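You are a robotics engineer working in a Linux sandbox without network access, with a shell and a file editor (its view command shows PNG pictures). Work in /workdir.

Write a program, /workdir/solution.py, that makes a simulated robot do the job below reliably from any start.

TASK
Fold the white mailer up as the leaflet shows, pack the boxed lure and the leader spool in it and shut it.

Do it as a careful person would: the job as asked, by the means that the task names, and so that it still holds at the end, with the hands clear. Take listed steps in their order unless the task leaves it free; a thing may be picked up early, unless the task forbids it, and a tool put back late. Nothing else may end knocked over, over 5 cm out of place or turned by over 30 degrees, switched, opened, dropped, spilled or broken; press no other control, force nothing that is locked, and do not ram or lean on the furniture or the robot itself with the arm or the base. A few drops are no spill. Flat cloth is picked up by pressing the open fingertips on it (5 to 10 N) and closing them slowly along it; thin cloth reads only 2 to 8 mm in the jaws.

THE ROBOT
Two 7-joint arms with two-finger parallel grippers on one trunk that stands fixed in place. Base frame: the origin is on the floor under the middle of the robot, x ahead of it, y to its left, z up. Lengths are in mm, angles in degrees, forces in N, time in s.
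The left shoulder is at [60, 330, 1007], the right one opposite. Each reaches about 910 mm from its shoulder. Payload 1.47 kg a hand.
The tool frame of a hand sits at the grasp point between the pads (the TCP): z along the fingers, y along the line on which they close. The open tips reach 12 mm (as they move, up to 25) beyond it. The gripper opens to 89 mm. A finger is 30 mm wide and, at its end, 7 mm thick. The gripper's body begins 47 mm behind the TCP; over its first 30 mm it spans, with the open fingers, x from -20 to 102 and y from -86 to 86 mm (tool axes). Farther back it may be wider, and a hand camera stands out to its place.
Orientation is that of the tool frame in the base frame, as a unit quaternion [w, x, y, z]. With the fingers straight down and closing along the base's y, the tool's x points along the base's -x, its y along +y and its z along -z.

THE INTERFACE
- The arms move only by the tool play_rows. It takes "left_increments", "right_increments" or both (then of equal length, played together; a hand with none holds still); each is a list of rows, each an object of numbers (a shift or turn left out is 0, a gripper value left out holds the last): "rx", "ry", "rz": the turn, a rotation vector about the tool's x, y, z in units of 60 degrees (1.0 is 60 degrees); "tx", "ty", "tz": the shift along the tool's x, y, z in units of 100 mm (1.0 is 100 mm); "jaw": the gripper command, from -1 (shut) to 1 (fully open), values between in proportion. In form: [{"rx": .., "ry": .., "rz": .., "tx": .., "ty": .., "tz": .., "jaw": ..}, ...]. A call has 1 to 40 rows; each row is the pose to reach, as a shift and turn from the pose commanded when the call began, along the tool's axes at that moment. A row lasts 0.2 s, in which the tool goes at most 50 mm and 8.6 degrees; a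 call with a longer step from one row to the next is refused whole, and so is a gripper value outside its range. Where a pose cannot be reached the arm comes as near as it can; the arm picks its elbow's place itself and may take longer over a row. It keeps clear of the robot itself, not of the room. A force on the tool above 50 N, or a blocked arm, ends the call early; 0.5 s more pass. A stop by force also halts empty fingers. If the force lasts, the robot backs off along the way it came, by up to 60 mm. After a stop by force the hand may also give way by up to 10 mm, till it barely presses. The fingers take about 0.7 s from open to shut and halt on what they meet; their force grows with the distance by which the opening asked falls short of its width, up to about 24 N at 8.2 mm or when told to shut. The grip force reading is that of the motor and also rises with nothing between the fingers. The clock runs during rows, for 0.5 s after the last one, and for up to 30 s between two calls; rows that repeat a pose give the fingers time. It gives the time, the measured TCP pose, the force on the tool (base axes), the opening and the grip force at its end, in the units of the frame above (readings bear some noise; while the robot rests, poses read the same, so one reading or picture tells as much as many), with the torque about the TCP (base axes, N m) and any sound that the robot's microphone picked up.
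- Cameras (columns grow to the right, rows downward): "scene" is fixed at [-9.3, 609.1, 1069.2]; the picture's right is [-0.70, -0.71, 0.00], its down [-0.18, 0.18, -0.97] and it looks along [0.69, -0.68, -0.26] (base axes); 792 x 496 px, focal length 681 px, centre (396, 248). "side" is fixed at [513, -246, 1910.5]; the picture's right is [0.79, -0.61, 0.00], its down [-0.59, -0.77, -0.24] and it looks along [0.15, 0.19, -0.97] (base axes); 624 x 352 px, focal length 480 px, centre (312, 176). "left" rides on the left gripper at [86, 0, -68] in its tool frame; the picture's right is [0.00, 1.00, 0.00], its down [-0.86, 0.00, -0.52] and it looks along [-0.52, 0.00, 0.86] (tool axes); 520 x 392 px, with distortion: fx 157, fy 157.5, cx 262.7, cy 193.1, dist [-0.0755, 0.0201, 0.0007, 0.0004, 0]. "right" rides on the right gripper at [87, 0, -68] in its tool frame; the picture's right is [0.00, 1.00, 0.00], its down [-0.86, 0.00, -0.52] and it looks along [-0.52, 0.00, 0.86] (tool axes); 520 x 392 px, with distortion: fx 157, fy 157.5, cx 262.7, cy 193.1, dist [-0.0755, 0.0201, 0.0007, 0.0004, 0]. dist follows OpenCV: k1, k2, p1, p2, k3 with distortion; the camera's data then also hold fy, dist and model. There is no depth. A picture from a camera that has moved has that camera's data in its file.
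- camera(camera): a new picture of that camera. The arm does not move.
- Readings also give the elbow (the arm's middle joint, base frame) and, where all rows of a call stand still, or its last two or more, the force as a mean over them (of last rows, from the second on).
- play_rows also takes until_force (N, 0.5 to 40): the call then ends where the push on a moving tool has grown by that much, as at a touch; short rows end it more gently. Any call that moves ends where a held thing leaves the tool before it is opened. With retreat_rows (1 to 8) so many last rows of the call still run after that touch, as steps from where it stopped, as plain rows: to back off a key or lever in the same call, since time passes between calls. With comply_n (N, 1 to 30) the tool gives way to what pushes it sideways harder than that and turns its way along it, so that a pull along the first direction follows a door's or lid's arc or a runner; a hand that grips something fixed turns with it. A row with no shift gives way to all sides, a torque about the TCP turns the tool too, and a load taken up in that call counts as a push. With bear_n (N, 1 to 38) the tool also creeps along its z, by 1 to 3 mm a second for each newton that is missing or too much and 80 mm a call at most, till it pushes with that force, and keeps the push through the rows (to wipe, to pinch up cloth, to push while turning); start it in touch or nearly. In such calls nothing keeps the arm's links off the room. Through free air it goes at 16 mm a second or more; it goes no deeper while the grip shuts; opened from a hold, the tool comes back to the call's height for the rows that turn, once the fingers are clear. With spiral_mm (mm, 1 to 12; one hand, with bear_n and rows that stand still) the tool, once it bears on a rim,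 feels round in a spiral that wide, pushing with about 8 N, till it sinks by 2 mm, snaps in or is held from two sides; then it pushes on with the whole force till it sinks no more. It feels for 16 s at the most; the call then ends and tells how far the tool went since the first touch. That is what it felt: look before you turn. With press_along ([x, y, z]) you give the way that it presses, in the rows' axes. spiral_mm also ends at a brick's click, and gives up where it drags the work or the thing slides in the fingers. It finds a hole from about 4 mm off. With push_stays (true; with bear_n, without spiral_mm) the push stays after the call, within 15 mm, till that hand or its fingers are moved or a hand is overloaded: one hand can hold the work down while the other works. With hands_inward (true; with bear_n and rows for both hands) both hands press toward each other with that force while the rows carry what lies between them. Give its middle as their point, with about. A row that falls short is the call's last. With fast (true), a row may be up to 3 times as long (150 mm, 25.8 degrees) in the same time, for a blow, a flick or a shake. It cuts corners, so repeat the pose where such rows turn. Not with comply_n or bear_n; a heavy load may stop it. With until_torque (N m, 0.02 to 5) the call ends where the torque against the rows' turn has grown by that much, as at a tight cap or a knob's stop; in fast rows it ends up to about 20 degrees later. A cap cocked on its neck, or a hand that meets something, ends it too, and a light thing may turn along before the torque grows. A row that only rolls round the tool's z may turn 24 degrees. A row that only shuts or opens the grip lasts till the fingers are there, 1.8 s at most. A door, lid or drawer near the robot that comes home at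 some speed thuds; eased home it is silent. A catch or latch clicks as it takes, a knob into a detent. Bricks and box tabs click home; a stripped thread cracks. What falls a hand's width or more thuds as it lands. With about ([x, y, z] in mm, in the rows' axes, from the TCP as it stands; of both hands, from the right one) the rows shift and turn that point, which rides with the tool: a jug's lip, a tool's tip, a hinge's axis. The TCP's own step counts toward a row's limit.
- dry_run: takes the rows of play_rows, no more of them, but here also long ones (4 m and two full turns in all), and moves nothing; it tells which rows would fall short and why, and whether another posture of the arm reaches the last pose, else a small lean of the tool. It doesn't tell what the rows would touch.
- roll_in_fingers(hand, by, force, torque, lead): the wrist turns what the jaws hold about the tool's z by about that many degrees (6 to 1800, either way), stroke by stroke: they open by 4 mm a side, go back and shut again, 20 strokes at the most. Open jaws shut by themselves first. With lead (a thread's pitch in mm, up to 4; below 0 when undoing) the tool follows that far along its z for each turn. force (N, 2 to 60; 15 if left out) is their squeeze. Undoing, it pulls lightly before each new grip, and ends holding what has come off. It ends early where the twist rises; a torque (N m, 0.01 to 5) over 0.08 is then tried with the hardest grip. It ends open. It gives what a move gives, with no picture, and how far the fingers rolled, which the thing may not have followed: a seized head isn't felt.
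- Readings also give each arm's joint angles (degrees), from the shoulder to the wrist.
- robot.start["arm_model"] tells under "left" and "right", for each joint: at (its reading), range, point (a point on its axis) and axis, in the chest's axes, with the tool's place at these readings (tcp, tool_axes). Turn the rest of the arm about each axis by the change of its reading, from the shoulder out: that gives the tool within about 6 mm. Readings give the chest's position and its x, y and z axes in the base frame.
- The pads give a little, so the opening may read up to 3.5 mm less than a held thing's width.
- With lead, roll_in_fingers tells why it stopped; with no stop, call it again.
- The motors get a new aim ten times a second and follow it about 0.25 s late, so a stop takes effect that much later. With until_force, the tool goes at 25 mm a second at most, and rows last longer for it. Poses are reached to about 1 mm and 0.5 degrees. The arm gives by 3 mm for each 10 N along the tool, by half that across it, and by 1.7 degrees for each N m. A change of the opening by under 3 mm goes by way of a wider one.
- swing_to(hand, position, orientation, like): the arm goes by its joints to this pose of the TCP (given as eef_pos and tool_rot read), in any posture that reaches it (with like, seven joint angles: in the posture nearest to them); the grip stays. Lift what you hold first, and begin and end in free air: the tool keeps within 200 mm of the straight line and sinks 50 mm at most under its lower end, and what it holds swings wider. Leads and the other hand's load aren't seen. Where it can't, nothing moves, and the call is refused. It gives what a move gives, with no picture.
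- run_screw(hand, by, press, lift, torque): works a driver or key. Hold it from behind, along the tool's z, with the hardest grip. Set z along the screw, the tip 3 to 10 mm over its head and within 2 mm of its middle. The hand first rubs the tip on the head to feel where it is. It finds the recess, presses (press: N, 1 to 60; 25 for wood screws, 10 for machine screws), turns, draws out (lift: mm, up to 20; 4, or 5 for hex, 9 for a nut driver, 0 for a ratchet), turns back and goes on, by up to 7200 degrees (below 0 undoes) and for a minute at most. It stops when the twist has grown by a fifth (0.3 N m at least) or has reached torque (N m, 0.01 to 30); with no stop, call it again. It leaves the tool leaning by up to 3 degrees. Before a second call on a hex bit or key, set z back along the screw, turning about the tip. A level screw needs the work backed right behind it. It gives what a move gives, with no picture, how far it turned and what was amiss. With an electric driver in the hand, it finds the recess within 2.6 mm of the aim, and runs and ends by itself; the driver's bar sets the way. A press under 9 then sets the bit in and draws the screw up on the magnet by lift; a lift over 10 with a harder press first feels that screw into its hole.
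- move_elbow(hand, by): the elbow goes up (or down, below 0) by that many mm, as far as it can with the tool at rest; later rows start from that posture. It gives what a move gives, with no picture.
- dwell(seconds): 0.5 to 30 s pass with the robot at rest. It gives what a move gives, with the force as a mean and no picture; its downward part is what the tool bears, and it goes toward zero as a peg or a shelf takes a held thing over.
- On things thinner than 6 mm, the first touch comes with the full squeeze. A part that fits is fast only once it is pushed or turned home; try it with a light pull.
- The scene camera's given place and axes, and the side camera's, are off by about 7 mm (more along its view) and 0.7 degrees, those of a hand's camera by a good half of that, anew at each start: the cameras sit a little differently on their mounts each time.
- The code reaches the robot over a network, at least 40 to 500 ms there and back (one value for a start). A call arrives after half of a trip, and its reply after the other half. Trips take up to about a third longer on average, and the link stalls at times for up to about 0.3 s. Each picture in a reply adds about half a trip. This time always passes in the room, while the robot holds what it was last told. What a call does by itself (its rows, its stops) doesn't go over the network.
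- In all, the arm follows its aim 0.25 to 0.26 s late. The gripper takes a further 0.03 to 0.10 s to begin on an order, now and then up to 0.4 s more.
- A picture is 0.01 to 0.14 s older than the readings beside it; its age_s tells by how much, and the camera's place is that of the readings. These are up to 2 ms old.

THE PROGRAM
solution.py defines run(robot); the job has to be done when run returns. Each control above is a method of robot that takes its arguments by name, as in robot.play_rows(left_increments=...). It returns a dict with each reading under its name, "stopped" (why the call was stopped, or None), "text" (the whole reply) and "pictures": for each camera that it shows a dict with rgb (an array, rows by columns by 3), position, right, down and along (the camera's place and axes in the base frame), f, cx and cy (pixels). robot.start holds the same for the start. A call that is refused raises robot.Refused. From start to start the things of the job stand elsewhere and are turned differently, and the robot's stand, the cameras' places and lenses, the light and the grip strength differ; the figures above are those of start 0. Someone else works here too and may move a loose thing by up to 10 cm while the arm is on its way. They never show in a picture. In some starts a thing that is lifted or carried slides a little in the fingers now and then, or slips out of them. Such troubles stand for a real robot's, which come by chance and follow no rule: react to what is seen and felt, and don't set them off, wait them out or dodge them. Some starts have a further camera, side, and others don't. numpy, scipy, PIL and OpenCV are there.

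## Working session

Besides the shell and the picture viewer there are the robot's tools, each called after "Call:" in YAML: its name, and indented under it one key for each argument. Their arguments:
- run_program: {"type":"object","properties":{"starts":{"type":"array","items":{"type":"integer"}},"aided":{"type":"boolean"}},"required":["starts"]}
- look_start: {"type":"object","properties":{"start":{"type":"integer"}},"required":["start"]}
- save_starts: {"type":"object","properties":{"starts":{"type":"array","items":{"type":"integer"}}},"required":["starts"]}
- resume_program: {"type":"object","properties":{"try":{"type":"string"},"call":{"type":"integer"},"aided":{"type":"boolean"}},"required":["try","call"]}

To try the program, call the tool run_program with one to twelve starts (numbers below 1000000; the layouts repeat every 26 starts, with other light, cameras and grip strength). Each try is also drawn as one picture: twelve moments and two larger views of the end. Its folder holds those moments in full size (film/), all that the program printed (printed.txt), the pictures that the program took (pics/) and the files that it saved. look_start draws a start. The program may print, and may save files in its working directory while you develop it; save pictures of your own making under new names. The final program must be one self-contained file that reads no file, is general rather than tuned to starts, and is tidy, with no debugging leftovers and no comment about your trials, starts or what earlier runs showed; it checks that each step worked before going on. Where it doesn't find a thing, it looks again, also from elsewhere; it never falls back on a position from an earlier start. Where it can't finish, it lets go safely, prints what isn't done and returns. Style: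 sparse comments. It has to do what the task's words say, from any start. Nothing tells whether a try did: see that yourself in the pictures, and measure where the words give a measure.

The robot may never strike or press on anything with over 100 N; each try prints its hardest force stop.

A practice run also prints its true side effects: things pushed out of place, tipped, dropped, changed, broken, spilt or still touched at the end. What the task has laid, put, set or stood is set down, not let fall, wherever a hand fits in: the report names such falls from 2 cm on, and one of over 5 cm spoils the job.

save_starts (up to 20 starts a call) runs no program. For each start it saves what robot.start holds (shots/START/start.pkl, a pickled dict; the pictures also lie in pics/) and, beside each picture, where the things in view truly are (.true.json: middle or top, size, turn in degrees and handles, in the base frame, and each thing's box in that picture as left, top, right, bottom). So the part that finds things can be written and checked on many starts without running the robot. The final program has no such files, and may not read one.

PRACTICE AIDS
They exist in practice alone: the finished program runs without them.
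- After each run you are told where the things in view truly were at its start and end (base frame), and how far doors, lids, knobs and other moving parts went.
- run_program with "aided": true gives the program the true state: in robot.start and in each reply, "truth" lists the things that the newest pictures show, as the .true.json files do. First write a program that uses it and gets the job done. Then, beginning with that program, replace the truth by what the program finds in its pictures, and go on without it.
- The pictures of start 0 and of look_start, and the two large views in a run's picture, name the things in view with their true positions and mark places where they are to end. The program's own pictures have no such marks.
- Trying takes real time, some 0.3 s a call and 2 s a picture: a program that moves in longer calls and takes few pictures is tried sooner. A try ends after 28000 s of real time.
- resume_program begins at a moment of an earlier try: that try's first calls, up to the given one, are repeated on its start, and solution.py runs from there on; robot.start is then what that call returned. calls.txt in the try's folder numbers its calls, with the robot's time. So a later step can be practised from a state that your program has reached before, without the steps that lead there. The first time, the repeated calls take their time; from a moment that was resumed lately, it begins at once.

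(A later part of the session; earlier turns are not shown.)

View /tmp/ends.png

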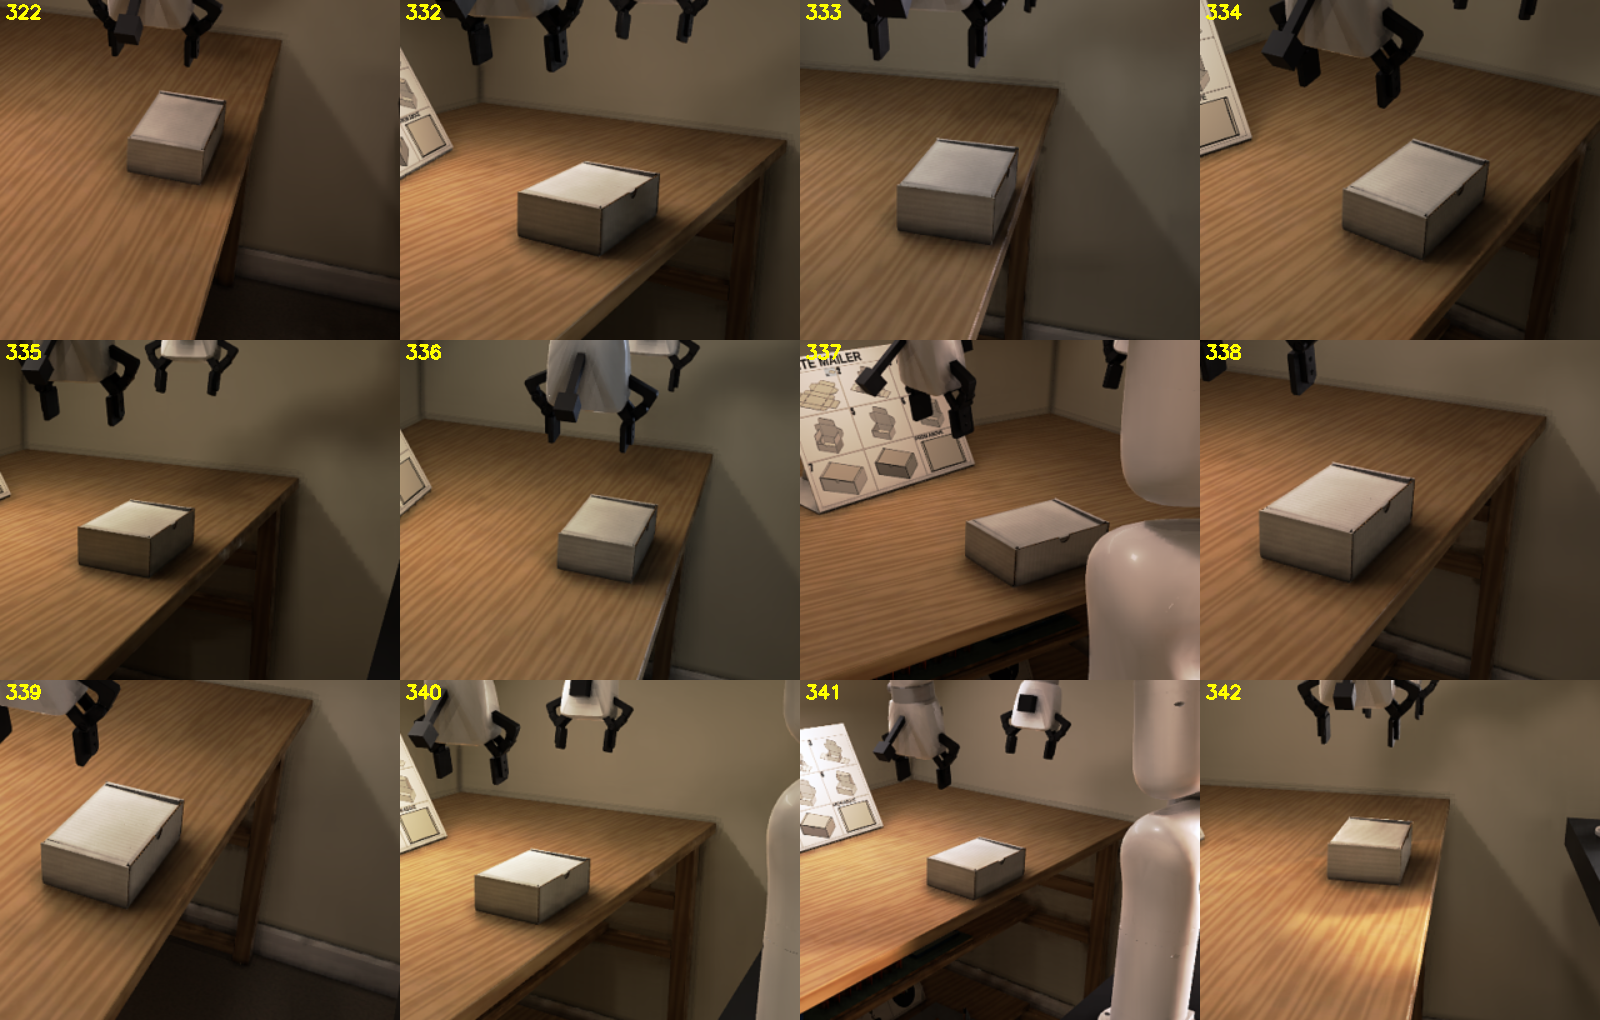

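Call:
run_program:
  starts: [343,344,345,346,347,349,350,351,352,353,354,355]

```text
start 343: the program ran to its end; ended at 963 s after 354 calls; force stops 0; side effects: none; picture: runs/072_start343/film.png
truly, at the start (base frame, mm): white mailer middle [631.0, 31.0, 741.0], turned 39.0 degrees; boxed lure middle [768.0, 257.0, 749.0], turned -170.0 degrees; white mailer inside top [629.0, 34.0, 743.0], turned 39.0 degrees; leader spool middle [730.0, -207.0, 748.0], turned -34.0 degrees; white mailer left inner wall middle [483.0, -90.0, 741.0], turned to 0.0 degrees (shut 90.0, open 0.0); white mailer left front ear middle [597.0, -111.0, 741.0], turned to -0.0 degrees (shut 90.0, open 0.0); white mailer left wall top middle [509.0, -69.0, 741.0], turned to 0.0 degrees (shut 90.0, open 0.0); white mailer left outer wall middle [535.0, -47.0, 741.0], turned to -0.0 degrees (shut 90.0, open 0.0); white mailer tuck flap middle [467.0, 234.0, 741.0], turned to -0.0 degrees (shut 90.0, open 0.0); white mailer lid middle [520.0, 169.0, 741.0], turned to -0.0 degrees (shut 90.0, open 0.0); white mailer left back ear middle [486.0, 26.0, 741.0], turned to 0.0 degrees (shut 90.0, open 0.0); white mailer left lid wing middle [438.0, 104.0, 741.0], turned to 0.0 degrees (shut 90.0, open 0.0); white mailer right lid wing middle [601.0, 235.0, 741.0], turned to 0.0 degrees (shut 90.0, open 0.0); white mailer front wall middle [688.0, -39.0, 741.0], turned to 0.0 degrees (shut 90.0, open 0.0); white mailer back wall middle [575.0, 100.0, 741.0], turned to -0.0 degrees (shut 90.0, open 0.0); white mailer right back ear middle [666.0, 172.0, 741.0], turned to 0.0 degrees (shut 90.0, open 0.0)
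truly, at the end (base frame, mm): white mailer middle [545.0, 9.0, 741.0], turned -90.0 degrees; boxed lure middle [577.0, 9.0, 752.0], turned -90.0 degrees; white mailer inside top [549.0, 9.0, 743.0], turned -90.0 degrees; leader spool middle [522.0, 8.0, 751.0], turned 7.0 degrees; white mailer left wall top middle [545.0, 99.0, 803.0], turned to 80.9 degrees (shut 90.0, open 0.0); white mailer right wall top middle [544.0, -81.0, 803.0], turned to 80.8 degrees (shut 90.0, open 0.0); white mailer left outer wall middle [545.0, 103.0, 772.0], turned to 89.6 degrees (shut 90.0, open 0.0); white mailer right outer wall middle [544.0, -84.0, 772.0], turned to 89.6 degrees (shut 90.0, open 0.0); white mailer left lid wing middle [547.0, 86.0, 778.0], turned to 103.0 degrees (shut 90.0, open 0.0); white mailer left inner wall middle [545.0, 95.0, 774.0], turned to 98.4 degrees (shut 90.0, open 0.0); white mailer right lid wing middle [546.0, -68.0, 778.0], turned to 102.0 degrees (shut 90.0, open 0.0); white mailer right inner wall middle [545.0, -77.0, 774.0], turned to 98.4 degrees (shut 90.0, open 0.0); white mailer left front ear middle [512.0, 99.0, 771.0], turned to 89.5 degrees (shut 90.0, open 0.0); white mailer right front ear middle [512.0, -81.0, 771.0], turned to 89.5 degrees (shut 90.0, open 0.0); white mailer left back ear middle [578.0, 99.0, 771.0], turned to 89.5 degrees (shut 90.0, open 0.0); white mailer right back ear middle [577.0, -81.0, 771.0], turned to 89.5 degrees (shut 90.0, open 0.0)
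truly, parts that move: white mailer left inner wall turns from 90 (shut) to 0 (open) degrees: 0 at the start, -0.6 to 101.7 on the way, 98.4 at the end; white mailer left front ear turns from 90 (shut) to 0 (open) degrees: -0 at the start, -1.3 to 149.1 on the way, 89.5 at the end; white mailer left wall top turns from 90 (shut) to 0 (open) degrees: 0 at the start, 0 to 96.2 on the way, 80.9 at the end; white mailer left outer wall turns from 90 (shut) to 0 (open) degrees: -0 at the start, -0 to 90.4 on the way, 89.6 at the end; white mailer tuck flap turns from 90 (shut) to 0 (open) degrees: -0 at the start, -0.3 to 105.9 on the way, 87 at the end; white mailer lid turns from 90 (shut) to 0 (open) degrees: -0 at the start, -5 to 92.4 on the way, 92.4 at the end; white mailer left back ear turns from 90 (shut) to 0 (open) degrees: 0 at the start, -75.1 to 145 on the way, 89.5 at the end; white mailer left lid wing turns from 90 (shut) to 0 (open) degrees: 0 at the start, -0.6 to 172 on the way, 103 at the end
The mailer is folded, packed and shut.

start 344: the program ran to its end; ended at 821 s after 317 calls; force stops 0; side effects: none; picture: runs/072_start344/film.png
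truly, at the start (base frame, mm): white mailer middle [580.0, 48.0, 741.0], turned -107.0 degrees; boxed lure middle [741.0, 325.0, 749.0], turned -150.0 degrees; white mailer inside top [583.0, 46.0, 743.0], turned -107.0 degrees; leader spool middle [647.0, -311.0, 748.0], turned 83.0 degrees; white mailer right inner wall middle [522.0, -135.0, 741.0], turned to 0.0 degrees (shut 90.0, open 0.0); white mailer right wall top middle [532.0, -103.0, 741.0], turned to 0.0 degrees (shut 90.0, open 0.0); white mailer right front ear middle [461.0, -37.0, 741.0], turned to -0.0 degrees (shut 90.0, open 0.0); white mailer right outer wall middle [542.0, -71.0, 741.0], turned to -0.0 degrees (shut 90.0, open 0.0); white mailer right back ear middle [629.0, -90.0, 741.0], turned to 0.0 degrees (shut 90.0, open 0.0); white mailer front wall middle [494.0, 74.0, 741.0], turned to 0.0 degrees (shut 90.0, open 0.0); white mailer right lid wing middle [718.0, -106.0, 741.0], turned to 0.0 degrees (shut 90.0, open 0.0); white mailer back wall middle [665.0, 21.0, 741.0], turned to -0.0 degrees (shut 90.0, open 0.0)
truly, at the end (base frame, mm): white mailer middle [542.0, 10.0, 741.0], turned -90.0 degrees; boxed lure middle [575.0, 10.0, 752.0], turned -91.0 degrees; white mailer inside top [546.0, 10.0, 743.0], turned -90.0 degrees; leader spool middle [520.0, 9.0, 751.0], turned 122.0 degrees; white mailer left wall top middle [542.0, 100.0, 803.0], turned to 80.2 degrees (shut 90.0, open 0.0); white mailer right wall top middle [542.0, -80.0, 803.0], turned to 80.5 degrees (shut 90.0, open 0.0); white mailer left outer wall middle [542.0, 104.0, 772.0], turned to 89.6 degrees (shut 90.0, open 0.0); white mailer left inner wall middle [542.0, 96.0, 774.0], turned to 99.0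 degrees (shut 90.0, open 0.0); white mailer left lid wing middle [542.0, 87.0, 778.0], turned to 103.0 degrees (shut 90.0, open 0.0); white mailer right outer wall middle [542.0, -83.0, 772.0], turned to 89.6 degrees (shut 90.0, open 0.0); white mailer right lid wing middle [543.0, -67.0, 778.0], turned to 101.8 degrees (shut 90.0, open 0.0); white mailer right inner wall middle [542.0, -76.0, 774.0], turned to 98.8 degrees (shut 90.0, open 0.0); white mailer left front ear middle [509.0, 100.0, 771.0], turned to 89.5 degrees (shut 90.0, open 0.0); white mailer left back ear middle [574.0, 100.0, 770.0], turned to 89.5 degrees (shut 90.0, open 0.0); white mailer right front ear middle [509.0, -80.0, 771.0], turned to 89.5 degrees (shut 90.0, open 0.0); white mailer right back ear middle [575.0, -80.0, 770.0], turned to 89.5 degrees (shut 90.0, open 0.0)
truly, parts that move: white mailer right inner wall turns from 90 (shut) to 0 (open) degrees: 0 at the start, -0.4 to 109.2 on the way, 98.8 at the end; white mailer right wall top turns from 90 (shut) to 0 (open) degrees: 0 at the start, -0.7 to 96.4 on the way, 80.5 at the end; white mailer right front ear turns from 90 (shut) to 0 (open) degrees: -0 at the start, -0.1 to 147.2 on the way, 89.5 at the end; white mailer right outer wall turns from 90 (shut) to 0 (open) degrees: -0 at the start, -0 to 90.4 on the way, 89.6 at the end; white mailer right back ear turns from 90 (shut) to 0 (open) degrees: 0 at the start, -74.6 to 143.8 on the way, 89.5 at the end; white mailer front wall turns from 90 (shut) to 0 (open) degrees: 0 at the start, 0 to 131.9 on the way, 89.1 at the end; white mailer right lid wing turns from 90 (shut) to 0 (open) degrees: 0 at the start, 0 to 172 on the way, 101.8 at the end; white mailer back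 wall turns from 90 (shut) to 0 (open) degrees: -0 at the start, -0 to 161.3 on the way, 91.3 at the end
The mailer is folded, packed and shut.

start 345: the program ran to its end; ended at 768 s after 327 calls; force stops 0; side effects: none; picture: runs/072_start345/film.png
truly, at the start (base frame, mm): white mailer middle [570.0, 0.0, 741.0], turned -69.0 degrees; boxed lure middle [686.0, 269.0, 749.0], turned 107.0 degrees; white mailer inside top [573.0, 2.0, 743.0], turned -69.0 degrees; leader spool middle [769.0, -155.0, 748.0], turned -3.0 degrees; white mailer right inner wall middle [638.0, -178.0, 741.0], turned to 0.0 degrees (shut 90.0, open 0.0); white mailer right front ear middle [529.0, -140.0, 741.0], turned to -0.0 degrees (shut 90.0, open 0.0); white mailer right wall top middle [626.0, -147.0, 741.0], turned to 0.0 degrees (shut 90.0, open 0.0); white mailer right outer wall middle [614.0, -116.0, 741.0], turned to -0.0 degrees (shut 90.0, open 0.0); white mailer right back ear middle [694.0, -77.0, 741.0], turned to 0.0 degrees (shut 90.0, open 0.0); white mailer front wall middle [486.0, -32.0, 741.0], turned to 0.0 degrees (shut 90.0, open 0.0); white mailer back wall middle [653.0, 32.0, 741.0], turned to -0.0 degrees (shut 90.0, open 0.0); white mailer right lid wing middle [774.0, -33.0, 741.0], turned to 0.0 degrees (shut 90.0, open 0.0)
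truly, at the end (base frame, mm): white mailer middle [542.0, 10.0, 741.0], turned -90.0 degrees; boxed lure middle [574.0, 7.0, 752.0], turned 89.0 degrees; white mailer inside top [546.0, 10.0, 743.0], turned -90.0 degrees; leader spool middle [519.0, 8.0, 751.0], turned 38.0 degrees; white mailer right wall top middle [542.0, -80.0, 803.0], turned to 80.8 degrees (shut 90.0, open 0.0); white mailer left wall top middle [542.0, 100.0, 803.0], turned to 80.5 degrees (shut 90.0, open 0.0); white mailer right outer wall middle [542.0, -84.0, 772.0], turned to 89.6 degrees (shut 90.0, open 0.0); white mailer left outer wall middle [542.0, 103.0, 772.0], turned to 89.6 degrees (shut 90.0, open 0.0); white mailer right lid wing middle [542.0, -68.0, 778.0], turned to 101.8 degrees (shut 90.0, open 0.0); white mailer right inner wall middle [542.0, -77.0, 774.0], turned to 98.5 degrees (shut 90.0, open 0.0); white mailer left lid wing middle [542.0, 87.0, 778.0], turned to 102.9 degrees (shut 90.0, open 0.0); white mailer left inner wall middle [542.0, 96.0, 774.0], turned to 98.7 degrees (shut 90.0, open 0.0); white mailer right front ear middle [509.0, -80.0, 771.0], turned to 89.5 degrees (shut 90.0, open 0.0); white mailer left front ear middle [509.0, 100.0, 771.0], turned to 89.5 degrees (shut 90.0, open 0.0); white mailer left back ear middle [574.0, 100.0, 770.0], turned to 89.5 degrees (shut 90.0, open 0.0); white mailer right back ear middle [574.0, -80.0, 770.0], turned to 89.5 degrees (shut 90.0, open 0.0)
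truly, parts that move: white mailer right inner wall turns from 90 (shut) to 0 (open) degrees: 0 at the start, -0.9 to 107.7 on the way, 98.5 at the end; white mailer right front ear turns from 90 (shut) to 0 (open) degrees: -0 at the start, -0.6 to 146.5 on the way, 89.5 at the end; white mailer right wall top turns from 90 (shut) to 0 (open) degrees: 0 at the start, -0.7 to 98 on the way, 80.8 at the end; white mailer right outer wall turns from 90 (shut) to 0 (open) degrees: -0 at the start, -0 to 90.4 on the way, 89.6 at the end; white mailer right back ear turns from 90 (shut) to 0 (open) degrees: 0 at the start, -74.9 to 143.6 on the way, 89.5 at the end; white mailer front wall turns from 90 (shut) to 0 (open) degrees: 0 at the start, 0 to 131.4 on the way, 89.1 at the end; white mailer back wall turns from 90 (shut) to 0 (open) degrees: -0 at the start, -0 to 161.4 on the way, 91.3 at the end; white mailer right lid wing turns from 90 (shut) to 0 (open) degrees: 0 at the start, 0 to 172 on the way, 101.8 at the end
The mailer is folded, packed and shut.

start 346: the program ran to its end; ended at 842 s after 350 calls; force stops 0; side effects: none; picture: runs/072_start346/film.png
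truly, at the start (base frame, mm): white mailer middle [631.0, -164.0, 741.0], turned 52.0 degrees; boxed lure middle [567.0, 186.0, 749.0], turned -83.0 degrees; white mailer inside top [628.0, -162.0, 743.0], turned 52.0 degrees; leader spool middle [848.0, -370.0, 748.0], turned 113.0 degrees; white mailer left inner wall middle [515.0, -315.0, 741.0], turned to 0.0 degrees (shut 90.0, open 0.0); white mailer left wall top middle [535.0, -289.0, 741.0], turned to 0.0 degrees (shut 90.0, open 0.0); white mailer left outer wall middle [556.0, -262.0, 741.0], turned to -0.0 degrees (shut 90.0, open 0.0); white mailer left front ear middle [630.0, -310.0, 741.0], turned to -0.0 degrees (shut 90.0, open 0.0); white mailer left back ear middle [491.0, -202.0, 741.0], turned to 0.0 degrees (shut 90.0, open 0.0); white mailer front wall middle [702.0, -219.0, 741.0], turned to 0.0 degrees (shut 90.0, open 0.0); white mailer left lid wing middle [426.0, -138.0, 741.0], turned to 0.0 degrees (shut 90.0, open 0.0); white mailer back wall middle [560.0, -109.0, 741.0], turned to -0.0 degrees (shut 90.0, open 0.0); white mailer lid middle [491.0, -56.0, 741.0], turned to -0.0 degrees (shut 90.0, open 0.0); white mailer right front ear middle [772.0, -126.0, 741.0], turned to -0.0 degrees (shut 90.0, open 0.0); white mailer right outer wall middle [707.0, -66.0, 741.0], turned to -0.0 degrees (shut 90.0, open 0.0)
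truly, at the end (base frame, mm): white mailer middle [545.0, 9.0, 741.0], turned -91.0 degrees; boxed lure middle [577.0, 8.0, 752.0], turned -91.0 degrees; white mailer inside top [549.0, 9.0, 743.0], turned -91.0 degrees; leader spool middle [522.0, 8.0, 751.0], turned 152.0 degrees; white mailer right wall top middle [544.0, -82.0, 803.0], turned to 81.0 degrees (shut 90.0, open 0.0); white mailer left wall top middle [546.0, 99.0, 803.0], turned to 81.0 degrees (shut 90.0, open 0.0); white mailer right outer wall middle [544.0, -85.0, 772.0], turned to 89.6 degrees (shut 90.0, open 0.0); white mailer right lid wing middle [544.0, -69.0, 778.0], turned to 101.7 degrees (shut 90.0, open 0.0); white mailer right inner wall middle [544.0, -78.0, 774.0], turned to 98.3 degrees (shut 90.0, open 0.0); white mailer left outer wall middle [546.0, 102.0, 772.0], turned to 89.6 degrees (shut 90.0, open 0.0); white mailer left lid wing middle [546.0, 86.0, 778.0], turned to 101.7 degrees (shut 90.0, open 0.0); white mailer left inner wall middle [546.0, 95.0, 774.0], turned to 98.3 degrees (shut 90.0, open 0.0); white mailer right front ear middle [511.0, -81.0, 771.0], turned to 89.5 degrees (shut 90.0, open 0.0); white mailer right back ear middle [576.0, -82.0, 770.0], turned to 89.5 degrees (shut 90.0, open 0.0); white mailer left front ear middle [513.0, 99.0, 771.0], turned to 89.5 degrees (shut 90.0, open 0.0); white mailer left back ear middle [578.0, 98.0, 770.0], turned to 89.5 degrees (shut 90.0, open 0.0)
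truly, parts that move: white mailer left inner wall turns from 90 (shut) to 0 (open) degrees: 0 at the start, -1.1 to 100.5 on the way, 98.3 at the end; white mailer left wall top turns from 90 (shut) to 0 (open) degrees: 0 at the start, 0 to 98 on the way, 81 at the end; white mailer left outer wall turns from 90 (shut) to 0 (open) degrees: -0 at the start, -0 to 90.4 on the way, 89.6 at the end; white mailer left front ear turns from 90 (shut) to 0 (open) degrees: -0 at the start, -0.2 to 147 on the way, 89.5 at the end; white mailer left back ear turns from 90 (shut) to 0 (open) degrees: 0 at the start, -75.6 to 143.1 on the way, 89.5 at the end; white mailer front wall turns from 90 (shut) to 0 (open) degrees: 0 at the start, 0 to 134.2 on the way, 89.1 at the end; white mailer left lid wing turns from 90 (shut) to 0 (open) degrees: 0 at the start, -0.5 to 172 on the way, 101.7 at the end; white mailer back wall turns from 90 (shut) to 0 (open) degrees: -0 at the start, -0 to 161.6 on the way, 91.3 at the end
The mailer is folded, packed and shut.

start 347: the program ran to its end; ended at 821 s after 317 calls; force stops 0; side effects: none; picture: runs/072_start347/film.png
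truly, at the start (base frame, mm): white mailer middle [535.0, -35.0, 741.0], turned -82.0 degrees; boxed lure middle [816.0, 393.0, 749.0], turned 71.0 degrees; white mailer inside top [539.0, -34.0, 743.0], turned -82.0 degrees; leader spool middle [712.0, -311.0, 748.0], turned 57.0 degrees
truly, at the end (base frame, mm): white mailer middle [542.0, 11.0, 741.0], turned -91.0 degrees; boxed lure middle [573.0, 7.0, 752.0], turned 88.0 degrees; white mailer inside top [546.0, 11.0, 743.0], turned -91.0 degrees; leader spool middle [519.0, 11.0, 751.0], turned 97.0 degrees; white mailer right wall top middle [541.0, -79.0, 803.0], turned to 81.1 degrees (shut 90.0, open 0.0); white mailer left wall top middle [544.0, 101.0, 803.0], turned to 80.4 degrees (shut 90.0, open 0.0); white mailer right outer wall middle [540.0, -82.0, 772.0], turned to 89.6 degrees (shut 90.0, open 0.0); white mailer left outer wall middle [544.0, 105.0, 772.0], turned to 89.6 degrees (shut 90.0, open 0.0); white mailer right lid wing middle [541.0, -66.0, 778.0], turned to 101.9 degrees (shut 90.0, open 0.0); white mailer right inner wall middle [541.0, -75.0, 774.0], turned to 98.2 degrees (shut 90.0, open 0.0); white mailer left lid wing middle [544.0, 88.0, 778.0], turned to 102.0 degrees (shut 90.0, open 0.0); white mailer left inner wall middle [544.0, 98.0, 774.0], turned to 98.9 degrees (shut 90.0, open 0.0); white mailer right front ear middle [507.0, -78.0, 771.0], turned to 89.5 degrees (shut 90.0, open 0.0); white mailer left front ear middle [511.0, 102.0, 771.0], turned to 89.5 degrees (shut 90.0, open 0.0); white mailer right back ear middle [573.0, -80.0, 770.0], turned to 89.5 degrees (shut 90.0, open 0.0); white mailer left back ear middle [576.0, 101.0, 770.0], turned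 to 89.5 degrees (shut 90.0, open 0.0)
truly, parts that move: white mailer left inner wall turns from 90 (shut) to 0 (open) degrees: 0 at the start, -0.2 to 108.3 on the way, 98.9 at the end; white mailer left wall top turns from 90 (shut) to 0 (open) degrees: 0 at the start, 0 to 97.4 on the way, 80.4 at the end; white mailer left outer wall turns from 90 (shut) to 0 (open) degrees: -0 at the start, -0 to 90.4 on the way, 89.6 at the end; white mailer left back ear turns from 90 (shut) to 0 (open) degrees: 0 at the start, -75.7 to 144.6 on the way, 89.5 at the end; white mailer left front ear turns from 90 (shut) to 0 (open) degrees: -0 at the start, -0 to 146.5 on the way, 89.5 at the end; white mailer left lid wing turns from 90 (shut) to 0 (open) degrees: 0 at the start, -0.6 to 172 on the way, 102 at the end; white mailer back wall turns from 90 (shut) to 0 (open) degrees: -0 at the start, -0 to 161.6 on the way, 91.3 at the end; white mailer front wall turns from 90 (shut) to 0 (open) degrees: 0 at the start, 0 to 132.5 on the way, 89.1 at the end
The mailer is folded, packed and shut.

start 349: the program ran to its end; ended at 825 s after 338 calls; force stops 0; side effects: none; picture: runs/072_start349/film.png
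truly, at the start (base frame, mm): white mailer middle [568.0, -96.0, 741.0], turned -79.0 degrees; boxed lure middle [791.0, 186.0, 749.0], turned 18.0 degrees; white mailer inside top [572.0, -95.0, 743.0], turned -79.0 degrees; leader spool middle [750.0, -429.0, 748.0], turned 114.0 degrees; teal t-shirt middle [819.0, 505.0, 751.0]
truly, at the end (base frame, mm): white mailer middle [544.0, 10.0, 741.0], turned -90.0 degrees; boxed lure middle [576.0, 8.0, 752.0], turned 88.0 degrees; white mailer inside top [548.0, 10.0, 743.0], turned -90.0 degrees; leader spool middle [520.0, 8.0, 751.0], turned 152.0 degrees; white mailer right wall top middle [543.0, -81.0, 803.0], turned to 81.3 degrees (shut 90.0, open 0.0); white mailer left wall top middle [544.0, 100.0, 803.0], turned to 80.0 degrees (shut 90.0, open 0.0); white mailer right outer wall middle [543.0, -84.0, 772.0], turned to 89.6 degrees (shut 90.0, open 0.0); white mailer left outer wall middle [544.0, 103.0, 772.0], turned to 89.6 degrees (shut 90.0, open 0.0); white mailer right lid wing middle [543.0, -67.0, 778.0], turned to 103.0 degrees (shut 90.0, open 0.0); white mailer right inner wall middle [543.0, -77.0, 774.0], turned to 97.9 degrees (shut 90.0, open 0.0); white mailer left lid wing middle [545.0, 87.0, 778.0], turned to 101.7 degrees (shut 90.0, open 0.0); white mailer left inner wall middle [544.0, 96.0, 774.0], turned to 99.3 degrees (shut 90.0, open 0.0); white mailer right front ear middle [510.0, -80.0, 771.0], turned to 89.5 degrees (shut 90.0, open 0.0); white mailer right back ear middle [575.0, -81.0, 770.0], turned to 89.5 degrees (shut 90.0, open 0.0); white mailer left front ear middle [511.0, 100.0, 771.0], turned to 89.5 degrees (shut 90.0, open 0.0); white mailer left back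 ear middle [577.0, 100.0, 770.0], turned to 89.5 degrees (shut 90.0, open 0.0)
truly, parts that move: white mailer left inner wall turns from 90 (shut) to 0 (open) degrees: 0 at the start, 0 to 109.6 on the way, 99.3 at the end; white mailer left wall top turns from 90 (shut) to 0 (open) degrees: 0 at the start, 0 to 91.9 on the way, 80 at the end; white mailer left outer wall turns from 90 (shut) to 0 (open) degrees: -0 at the start, -0 to 90.4 on the way, 89.6 at the end; white mailer left front ear turns from 90 (shut) to 0 (open) degrees: -0 at the start, -1.3 to 147.6 on the way, 89.5 at the end; white mailer left back ear turns from 90 (shut) to 0 (open) degrees: 0 at the start, -75.2 to 143.4 on the way, 89.5 at the end; white mailer left lid wing turns from 90 (shut) to 0 (open) degrees: 0 at the start, 0 to 172 on the way, 101.7 at the end; white mailer front wall turns from 90 (shut) to 0 (open) degrees: 0 at the start, 0 to 133 on the way, 89.1 at the end; white mailer back wall turns from 90 (shut) to 0 (open) degrees: -0 at the start, -0 to 161.5 on the way, 91.3 at the end
The mailer is folded, packed and shut.

start 350: the program ran to its end; ended at 757 s after 327 calls; force stops 0; side effects: none; picture: runs/072_start350/film.png
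truly, at the start (base frame, mm): white mailer middle [570.0, 113.0, 741.0], turned -86.0 degrees; boxed lure middle [769.0, 363.0, 749.0], turned 66.0 degrees; white mailer inside top [574.0, 113.0, 743.0], turned -86.0 degrees; leader spool middle [783.0, -180.0, 748.0], turned 110.0 degrees
truly, at the end (base frame, mm): white mailer middle [543.0, 8.0, 741.0], turned -90.0 degrees; boxed lure middle [574.0, 5.0, 752.0], turned 89.0 degrees; white mailer inside top [547.0, 8.0, 743.0], turned -90.0 degrees; leader spool middle [520.0, 9.0, 751.0], turned 152.0 degrees; white mailer right wall top middle [542.0, -82.0, 803.0], turned to 80.8 degrees (shut 90.0, open 0.0); white mailer left wall top middle [543.0, 98.0, 803.0], turned to 80.1 degrees (shut 90.0, open 0.0); white mailer right outer wall middle [542.0, -86.0, 772.0], turned to 89.6 degrees (shut 90.0, open 0.0); white mailer right lid wing middle [543.0, -69.0, 778.0], turned to 102.9 degrees (shut 90.0, open 0.0); white mailer right inner wall middle [542.0, -78.0, 774.0], turned to 98.4 degrees (shut 90.0, open 0.0); white mailer left outer wall middle [543.0, 101.0, 772.0], turned to 89.6 degrees (shut 90.0, open 0.0); white mailer left inner wall middle [543.0, 94.0, 774.0], turned to 99.1 degrees (shut 90.0, open 0.0); white mailer left lid wing middle [543.0, 85.0, 778.0], turned to 102.1 degrees (shut 90.0, open 0.0); white mailer right front ear middle [509.0, -82.0, 771.0], turned to 89.5 degrees (shut 90.0, open 0.0); white mailer right back ear middle [575.0, -82.0, 770.0], turned to 89.5 degrees (shut 90.0, open 0.0); white mailer left front ear middle [510.0, 98.0, 771.0], turned to 89.5 degrees (shut 90.0, open 0.0); white mailer left back ear middle [575.0, 98.0, 770.0], turned to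 89.5 degrees (shut 90.0, open 0.0)
truly, parts that move: white mailer left front ear turns from 90 (shut) to 0 (open) degrees: -0 at the start, -0.6 to 145.5 on the way, 89.5 at the end; white mailer left outer wall turns from 90 (shut) to 0 (open) degrees: -0 at the start, -0 to 90.4 on the way, 89.6 at the end; white mailer left wall top turns from 90 (shut) to 0 (open) degrees: 0 at the start, 0 to 92 on the way, 80.1 at the end; white mailer left inner wall turns from 90 (shut) to 0 (open) degrees: 0 at the start, -0.9 to 108.7 on the way, 99.1 at the end; white mailer front wall turns from 90 (shut) to 0 (open) degrees: 0 at the start, 0 to 134.2 on the way, 89.1 at the end; white mailer left back ear turns from 90 (shut) to 0 (open) degrees: 0 at the start, -76.1 to 142.4 on the way, 89.5 at the end; white mailer back wall turns from 90 (shut) to 0 (open) degrees: -0 at the start, -0 to 161.8 on the way, 91.3 at the end; white mailer right front ear turns from 90 (shut) to 0 (open) degrees: -0 at the start, -1.4 to 153.8 on the way, 89.5 at the end
The mailer is folded, packed and shut.

start 351: the program ran to its end; ended at 764 s after 328 calls; force stops 0; side effects: none; picture: runs/072_start351/film.png
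truly, at the start (base frame, mm): white mailer middle [567.0, 23.0, 741.0], turned -93.0 degrees; boxed lure middle [791.0, 299.0, 749.0], turned -120.0 degrees; white mailer inside top [571.0, 23.0, 743.0], turned -93.0 degrees; leader spool middle [745.0, -187.0, 748.0], turned -41.0 degrees
truly, at the end (base frame, mm): white mailer middle [542.0, 8.0, 741.0], turned -91.0 degrees; boxed lure middle [575.0, 8.0, 752.0], turned -92.0 degrees; white mailer inside top [546.0, 8.0, 743.0], turned -91.0 degrees; leader spool middle [519.0, 7.0, 751.0], turned -2.0 degrees; white mailer right wall top middle [541.0, -82.0, 803.0], turned to 80.8 degrees (shut 90.0, open 0.0); white mailer left wall top middle [543.0, 98.0, 803.0], turned to 81.9 degrees (shut 90.0, open 0.0); white mailer right outer wall middle [541.0, -86.0, 772.0], turned to 89.6 degrees (shut 90.0, open 0.0); white mailer right lid wing middle [542.0, -69.0, 778.0], turned to 102.9 degrees (shut 90.0, open 0.0); white mailer right inner wall middle [541.0, -79.0, 774.0], turned to 98.4 degrees (shut 90.0, open 0.0); white mailer left outer wall middle [543.0, 101.0, 772.0], turned to 89.6 degrees (shut 90.0, open 0.0); white mailer right front ear middle [508.0, -82.0, 771.0], turned to 89.5 degrees (shut 90.0, open 0.0); white mailer left lid wing middle [543.0, 85.0, 778.0], turned to 101.8 degrees (shut 90.0, open 0.0); white mailer left inner wall middle [543.0, 94.0, 773.0], turned to 97.4 degrees (shut 90.0, open 0.0); white mailer right back ear middle [574.0, -83.0, 770.0], turned to 89.5 degrees (shut 90.0, open 0.0); white mailer left front ear middle [510.0, 98.0, 771.0], turned to 89.5 degrees (shut 90.0, open 0.0); white mailer left back ear middle [575.0, 98.0, 770.0], turned to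 89.5 degrees (shut 90.0, open 0.0)
truly, parts that move: white mailer left inner wall turns from 90 (shut) to 0 (open) degrees: 0 at the start, -0.1 to 102.1 on the way, 97.4 at the end; white mailer left front ear turns from 90 (shut) to 0 (open) degrees: -0 at the start, -0 to 147.3 on the way, 89.5 at the end; white mailer left wall top turns from 90 (shut) to 0 (open) degrees: 0 at the start, 0 to 91.7 on the way, 81.9 at the end; white mailer left outer wall turns from 90 (shut) to 0 (open) degrees: -0 at the start, -0 to 90.4 on the way, 89.6 at the end; white mailer left back ear turns from 90 (shut) to 0 (open) degrees: 0 at the start, -75 to 142.7 on the way, 89.5 at the end; white mailer front wall turns from 90 (shut) to 0 (open) degrees: 0 at the start, 0 to 133.4 on the way, 89.1 at the end; white mailer back wall turns from 90 (shut) to 0 (open) degrees: -0 at the start, -0 to 161.5 on the way, 91.3 at the end; white mailer left lid wing turns from 90 (shut) to 0 (open) degrees: 0 at the start, -0.1 to 172 on the way, 101.8 at the end
The mailer is folded, packed and shut.

start 352: the program ran to its end; ended at 802 s after 335 calls; force stops 0; side effects: none; picture: runs/072_start352/film.png
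truly, at the start (base frame, mm): white mailer middle [561.0, -161.0, 741.0], turned -77.0 degrees; boxed lure middle [814.0, 281.0, 749.0], turned -65.0 degrees; white mailer inside top [565.0, -160.0, 743.0], turned -77.0 degrees; leader spool middle [720.0, -341.0, 748.0], turned -109.0 degrees; white mailer right front ear middle [501.0, -294.0, 741.0], turned to -0.0 degrees (shut 90.0, open 0.0); white mailer front wall middle [474.0, -181.0, 741.0], turned to 0.0 degrees (shut 90.0, open 0.0); white mailer right outer wall middle [588.0, -282.0, 741.0], turned to -0.0 degrees (shut 90.0, open 0.0); white mailer right wall top middle [596.0, -315.0, 741.0], turned to 0.0 degrees (shut 90.0, open 0.0); white mailer right inner wall middle [603.0, -348.0, 741.0], turned to 0.0 degrees (shut 90.0, open 0.0); white mailer right back ear middle [673.0, -255.0, 741.0], turned to 0.0 degrees (shut 90.0, open 0.0); white mailer left front ear middle [450.0, -67.0, 741.0], turned to -0.0 degrees (shut 90.0, open 0.0); white mailer back wall middle [649.0, -142.0, 741.0], turned to -0.0 degrees (shut 90.0, open 0.0); white mailer left outer wall middle [534.0, -40.0, 741.0], turned to -0.0 degrees (shut 90.0, open 0.0); white mailer left wall top middle [526.0, -7.0, 741.0], turned to 0.0 degrees (shut 90.0, open 0.0); white mailer right lid wing middle [758.0, -224.0, 741.0], turned to 0.0 degrees (shut 90.0, open 0.0); white mailer left back ear middle [622.0, -29.0, 741.0], turned to 0.0 degrees (shut 90.0, open 0.0)
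truly, at the end (base frame, mm): white mailer middle [544.0, 9.0, 741.0], turned -90.0 degrees; boxed lure middle [576.0, 10.0, 752.0], turned -91.0 degrees; white mailer inside top [548.0, 9.0, 743.0], turned -90.0 degrees; leader spool middle [520.0, 9.0, 751.0], turned -70.0 degrees; white mailer left wall top middle [544.0, 99.0, 803.0], turned to 80.3 degrees (shut 90.0, open 0.0); white mailer right wall top middle [544.0, -81.0, 803.0], turned to 81.0 degrees (shut 90.0, open 0.0); white mailer left outer wall middle [544.0, 102.0, 772.0], turned to 89.6 degrees (shut 90.0, open 0.0); white mailer right outer wall middle [544.0, -85.0, 772.0], turned to 89.6 degrees (shut 90.0, open 0.0); white mailer left lid wing middle [545.0, 86.0, 778.0], turned to 101.7 degrees (shut 90.0, open 0.0); white mailer left inner wall middle [544.0, 95.0, 774.0], turned to 98.9 degrees (shut 90.0, open 0.0); white mailer right lid wing middle [544.0, -69.0, 778.0], turned to 101.7 degrees (shut 90.0, open 0.0); white mailer right inner wall middle [544.0, -78.0, 774.0], turned to 98.3 degrees (shut 90.0, open 0.0); white mailer right front ear middle [510.0, -81.0, 771.0], turned to 89.5 degrees (shut 90.0, open 0.0); white mailer left front ear middle [511.0, 99.0, 771.0], turned to 89.5 degrees (shut 90.0, open 0.0); white mailer left back ear middle [577.0, 99.0, 770.0], turned to 89.5 degrees (shut 90.0, open 0.0); white mailer right back ear middle [576.0, -81.0, 770.0], turned to 89.5 degrees (shut 90.0, open 0.0)
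truly, parts that move: white mailer right front ear turns from 90 (shut) to 0 (open) degrees: -0 at the start, -0.1 to 148.8 on the way, 89.5 at the end; white mailer front wall turns from 90 (shut) to 0 (open) degrees: 0 at the start, 0 to 132.5 on the way, 89.1 at the end; white mailer right outer wall turns from 90 (shut) to 0 (open) degrees: -0 at the start, -0 to 90.4 on the way, 89.6 at the end; white mailer right wall top turns from 90 (shut) to 0 (open) degrees: 0 at the start, -0.7 to 98.8 on the way, 81 at the end; white mailer right inner wall turns from 90 (shut) to 0 (open) degrees: 0 at the start, 0 to 109.4 on the way, 98.3 at the end; white mailer right back ear turns from 90 (shut) to 0 (open) degrees: 0 at the start, -74.7 to 145.8 on the way, 89.5 at the end; white mailer left front ear turns from 90 (shut) to 0 (open) degrees: -0 at the start, -1.3 to 149.7 on the way, 89.5 at the end; white mailer back wall turns from 90 (shut) to 0 (open) degrees: -0 at the start, -0 to 161.4 on the way, 91.3 at the end
The mailer is folded, packed and shut.

start 353: the program ran to its end; ended at 752 s after 324 calls; force stops 0; side effects: none; picture: runs/072_start353/film.png
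truly, at the start (base frame, mm): white mailer middle [608.0, 117.0, 741.0], turned -75.0 degrees; boxed lure middle [673.0, 495.0, 749.0], turned -123.0 degrees; white mailer inside top [611.0, 118.0, 743.0], turned -75.0 degrees; leader spool middle [739.0, -189.0, 748.0], turned 8.0 degrees; white mailer left front ear middle [492.0, 206.0, 741.0], turned to -0.0 degrees (shut 90.0, open 0.0); white mailer left inner wall middle [557.0, 302.0, 741.0], turned to 0.0 degrees (shut 90.0, open 0.0); white mailer left wall top middle [566.0, 269.0, 741.0], turned to 0.0 degrees (shut 90.0, open 0.0); white mailer left outer wall middle [575.0, 237.0, 741.0], turned to -0.0 degrees (shut 90.0, open 0.0); white mailer front wall middle [521.0, 94.0, 741.0], turned to 0.0 degrees (shut 90.0, open 0.0); white mailer left back ear middle [662.0, 252.0, 741.0], turned to 0.0 degrees (shut 90.0, open 0.0)
truly, at the end (base frame, mm): white mailer middle [544.0, 9.0, 741.0], turned -90.0 degrees; boxed lure middle [576.0, 12.0, 752.0], turned -90.0 degrees; white mailer inside top [548.0, 9.0, 743.0], turned -90.0 degrees; leader spool middle [522.0, 9.0, 751.0], turned 47.0 degrees; white mailer right wall top middle [543.0, -81.0, 803.0], turned to 80.5 degrees (shut 90.0, open 0.0); white mailer left wall top middle [544.0, 99.0, 803.0], turned to 80.5 degrees (shut 90.0, open 0.0); white mailer right outer wall middle [543.0, -84.0, 772.0], turned to 89.6 degrees (shut 90.0, open 0.0); white mailer left outer wall middle [544.0, 103.0, 772.0], turned to 89.6 degrees (shut 90.0, open 0.0); white mailer right lid wing middle [543.0, -68.0, 778.0], turned to 101.7 degrees (shut 90.0, open 0.0); white mailer right inner wall middle [543.0, -77.0, 774.0], turned to 98.7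 degrees (shut 90.0, open 0.0); white mailer left lid wing middle [544.0, 87.0, 778.0], turned to 101.7 degrees (shut 90.0, open 0.0); white mailer left inner wall middle [544.0, 95.0, 774.0], turned to 98.8 degrees (shut 90.0, open 0.0); white mailer right front ear middle [510.0, -81.0, 771.0], turned to 89.5 degrees (shut 90.0, open 0.0); white mailer left front ear middle [511.0, 99.0, 771.0], turned to 89.5 degrees (shut 90.0, open 0.0); white mailer right back ear middle [575.0, -81.0, 770.0], turned to 89.5 degrees (shut 90.0, open 0.0); white mailer left back ear middle [576.0, 99.0, 770.0], turned to 89.5 degrees (shut 90.0, open 0.0)
truly, parts that move: white mailer left front ear turns from 90 (shut) to 0 (open) degrees: -0 at the start, -0 to 146.9 on the way, 89.5 at the end; white mailer left inner wall turns from 90 (shut) to 0 (open) degrees: 0 at the start, -0.9 to 109.5 on the way, 98.8 at the end; white mailer left wall top turns from 90 (shut) to 0 (open) degrees: 0 at the start, 0 to 97.5 on the way, 80.5 at the end; white mailer left outer wall turns from 90 (shut) to 0 (open) degrees: -0 at the start, -0 to 90.4 on the way, 89.6 at the end; white mailer front wall turns from 90 (shut) to 0 (open) degrees: 0 at the start, 0 to 132 on the way, 89.1 at the end; white mailer left back ear turns from 90 (shut) to 0 (open) degrees: 0 at the start, -74.9 to 143.6 on the way, 89.5 at the end; white mailer back wall turns from 90 (shut) to 0 (open) degrees: -0 at the start, -0 to 161.4 on the way, 91.3 at the end; white mailer right front ear turns from 90 (shut) to 0 (open) degrees: -0 at the start, -0.1 to 147.7 on the way, 89.5 at the end
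The mailer is folded, packed and shut.

start 354: the program ran to its end; ended at 810 s after 337 calls; force stops 0; side effects: none; picture: runs/072_start354/film.png
truly, at the start (base frame, mm): white mailer middle [580.0, -58.0, 741.0], turned -114.0 degrees; boxed lure middle [816.0, 292.0, 749.0], turned -82.0 degrees; white mailer inside top [584.0, -60.0, 743.0], turned -114.0 degrees; leader spool middle [720.0, -406.0, 748.0], turned 177.0 degrees; white mailer right inner wall middle [501.0, -232.0, 741.0], turned to 0.0 degrees (shut 90.0, open 0.0); white mailer right wall top middle [515.0, -202.0, 741.0], turned to 0.0 degrees (shut 90.0, open 0.0); white mailer right outer wall middle [529.0, -171.0, 741.0], turned to -0.0 degrees (shut 90.0, open 0.0); white mailer right back ear middle [612.0, -200.0, 741.0], turned to 0.0 degrees (shut 90.0, open 0.0); white mailer right front ear middle [452.0, -127.0, 741.0], turned to -0.0 degrees (shut 90.0, open 0.0); white mailer right lid wing middle [699.0, -227.0, 741.0], turned to 0.0 degrees (shut 90.0, open 0.0); white mailer back wall middle [662.0, -95.0, 741.0], turned to -0.0 degrees (shut 90.0, open 0.0); white mailer front wall middle [499.0, -21.0, 741.0], turned to 0.0 degrees (shut 90.0, open 0.0); white mailer lid middle [742.0, -131.0, 741.0], turned to -0.0 degrees (shut 90.0, open 0.0); white mailer tuck flap middle [818.0, -166.0, 741.0], turned to -0.0 degrees (shut 90.0, open 0.0); white mailer left back ear middle [708.0, 11.0, 741.0], turned to 0.0 degrees (shut 90.0, open 0.0); white mailer left outer wall middle [631.0, 55.0, 741.0], turned to -0.0 degrees (shut 90.0, open 0.0)
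truly, at the end (base frame, mm): white mailer middle [545.0, 10.0, 741.0], turned -91.0 degrees; boxed lure middle [577.0, 12.0, 752.0], turned -92.0 degrees; white mailer inside top [549.0, 10.0, 743.0], turned -91.0 degrees; leader spool middle [523.0, 10.0, 751.0], turned -143.0 degrees; white mailer right wall top middle [544.0, -80.0, 803.0], turned to 80.9 degrees (shut 90.0, open 0.0); white mailer left wall top middle [546.0, 100.0, 803.0], turned to 80.0 degrees (shut 90.0, open 0.0); white mailer left outer wall middle [547.0, 104.0, 772.0], turned to 89.6 degrees (shut 90.0, open 0.0); white mailer right outer wall middle [544.0, -83.0, 772.0], turned to 89.6 degrees (shut 90.0, open 0.0); white mailer right lid wing middle [545.0, -67.0, 778.0], turned to 101.9 degrees (shut 90.0, open 0.0); white mailer left inner wall middle [546.0, 97.0, 774.0], turned to 99.2 degrees (shut 90.0, open 0.0); white mailer left lid wing middle [546.0, 87.0, 778.0], turned to 102.9 degrees (shut 90.0, open 0.0); white mailer right inner wall middle [544.0, -76.0, 774.0], turned to 98.4 degrees (shut 90.0, open 0.0); white mailer right front ear middle [511.0, -79.0, 771.0], turned to 89.5 degrees (shut 90.0, open 0.0); white mailer left front ear middle [513.0, 101.0, 771.0], turned to 89.5 degrees (shut 90.0, open 0.0); white mailer left back ear middle [579.0, 100.0, 770.0], turned to 89.5 degrees (shut 90.0, open 0.0); white mailer right back ear middle [576.0, -80.0, 770.0], turned to 89.5 degrees (shut 90.0, open 0.0)
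truly, parts that move: white mailer right inner wall turns from 90 (shut) to 0 (open) degrees: 0 at the start, 0 to 104.4 on the way, 98.4 at the end; white mailer right wall top turns from 90 (shut) to 0 (open) degrees: 0 at the start, -0.7 to 96.4 on the way, 80.9 at the end; white mailer right outer wall turns from 90 (shut) to 0 (open) degrees: -0 at the start, -0 to 90.4 on the way, 89.6 at the end; white mailer right back ear turns from 90 (shut) to 0 (open) degrees: 0 at the start, -74.9 to 143.2 on the way, 89.5 at the end; white mailer right front ear turns from 90 (shut) to 0 (open) degrees: -0 at the start, -0.1 to 147.2 on the way, 89.5 at the end; white mailer right lid wing turns from 90 (shut) to 0 (open) degrees: 0 at the start, 0 to 172 on the way, 101.9 at the end; white mailer back wall turns from 90 (shut) to 0 (open) degrees: -0 at the start, -0 to 161.4 on the way, 91.3 at the end; white mailer front wall turns from 90 (shut) to 0 (open) degrees: 0 at the start, 0 to 132.4 on the way, 89.1 at the end
The mailer is folded, packed and shut.

start 355: the program ran to its end; ended at 846 s after 328 calls; force stops 0; side effects: none; picture: runs/072_start355/film.png
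truly, at the start (base frame, mm): white mailer middle [583.0, -17.0, 741.0], turned -93.0 degrees; boxed lure middle [781.0, 210.0, 749.0], turned -99.0 degrees; white mailer inside top [587.0, -17.0, 743.0], turned -93.0 degrees; leader spool middle [683.0, -345.0, 748.0], turned 49.0 degrees
truly, at the end (base frame, mm): white mailer middle [544.0, 12.0, 741.0], turned -89.0 degrees; boxed lure middle [576.0, 11.0, 752.0], turned -90.0 degrees; white mailer inside top [548.0, 12.0, 743.0], turned -89.0 degrees; leader spool middle [521.0, 11.0, 751.0], turned 89.0 degrees; white mailer right wall top middle [545.0, -79.0, 803.0], turned to 82.4 degrees (shut 90.0, open 0.0); white mailer left wall top middle [543.0, 102.0, 803.0], turned to 80.7 degrees (shut 90.0, open 0.0); white mailer right outer wall middle [545.0, -82.0, 772.0], turned to 89.6 degrees (shut 90.0, open 0.0); white mailer left outer wall middle [543.0, 105.0, 772.0], turned to 89.6 degrees (shut 90.0, open 0.0); white mailer right lid wing middle [545.0, -66.0, 778.0], turned to 102.0 degrees (shut 90.0, open 0.0); white mailer right inner wall middle [545.0, -75.0, 773.0], turned to 96.9 degrees (shut 90.0, open 0.0); white mailer left lid wing middle [543.0, 89.0, 778.0], turned to 102.0 degrees (shut 90.0, open 0.0); white mailer left inner wall middle [543.0, 98.0, 774.0], turned to 98.5 degrees (shut 90.0, open 0.0); white mailer right front ear middle [512.0, -79.0, 771.0], turned to 89.5 degrees (shut 90.0, open 0.0); white mailer right back ear middle [577.0, -78.0, 770.0], turned to 89.5 degrees (shut 90.0, open 0.0); white mailer left front ear middle [510.0, 101.0, 771.0], turned to 89.5 degrees (shut 90.0, open 0.0); white mailer left back ear middle [575.0, 102.0, 770.0], turned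 to 89.5 degrees (shut 90.0, open 0.0)
truly, parts that move: white mailer left inner wall turns from 90 (shut) to 0 (open) degrees: 0 at the start, -0.6 to 103.2 on the way, 98.5 at the end; white mailer left front ear turns from 90 (shut) to 0 (open) degrees: -0 at the start, -0 to 146 on the way, 89.5 at the end; white mailer left wall top turns from 90 (shut) to 0 (open) degrees: 0 at the start, 0 to 97.7 on the way, 80.7 at the end; white mailer left outer wall turns from 90 (shut) to 0 (open) degrees: -0 at the start, -0 to 90.4 on the way, 89.6 at the end; white mailer left back ear turns from 90 (shut) to 0 (open) degrees: 0 at the start, -75 to 145 on the way, 89.5 at the end; white mailer front wall turns from 90 (shut) to 0 (open) degrees: 0 at the start, 0 to 133 on the way, 89.1 at the end; white mailer back wall turns from 90 (shut) to 0 (open) degrees: -0 at the start, -0 to 161.4 on the way, 91.3 at the end; white mailer left lid wing turns from 90 (shut) to 0 (open) degrees: 0 at the start, 0 to 172 on the way, 102 at the end
The mailer is folded, packed and shut.
```

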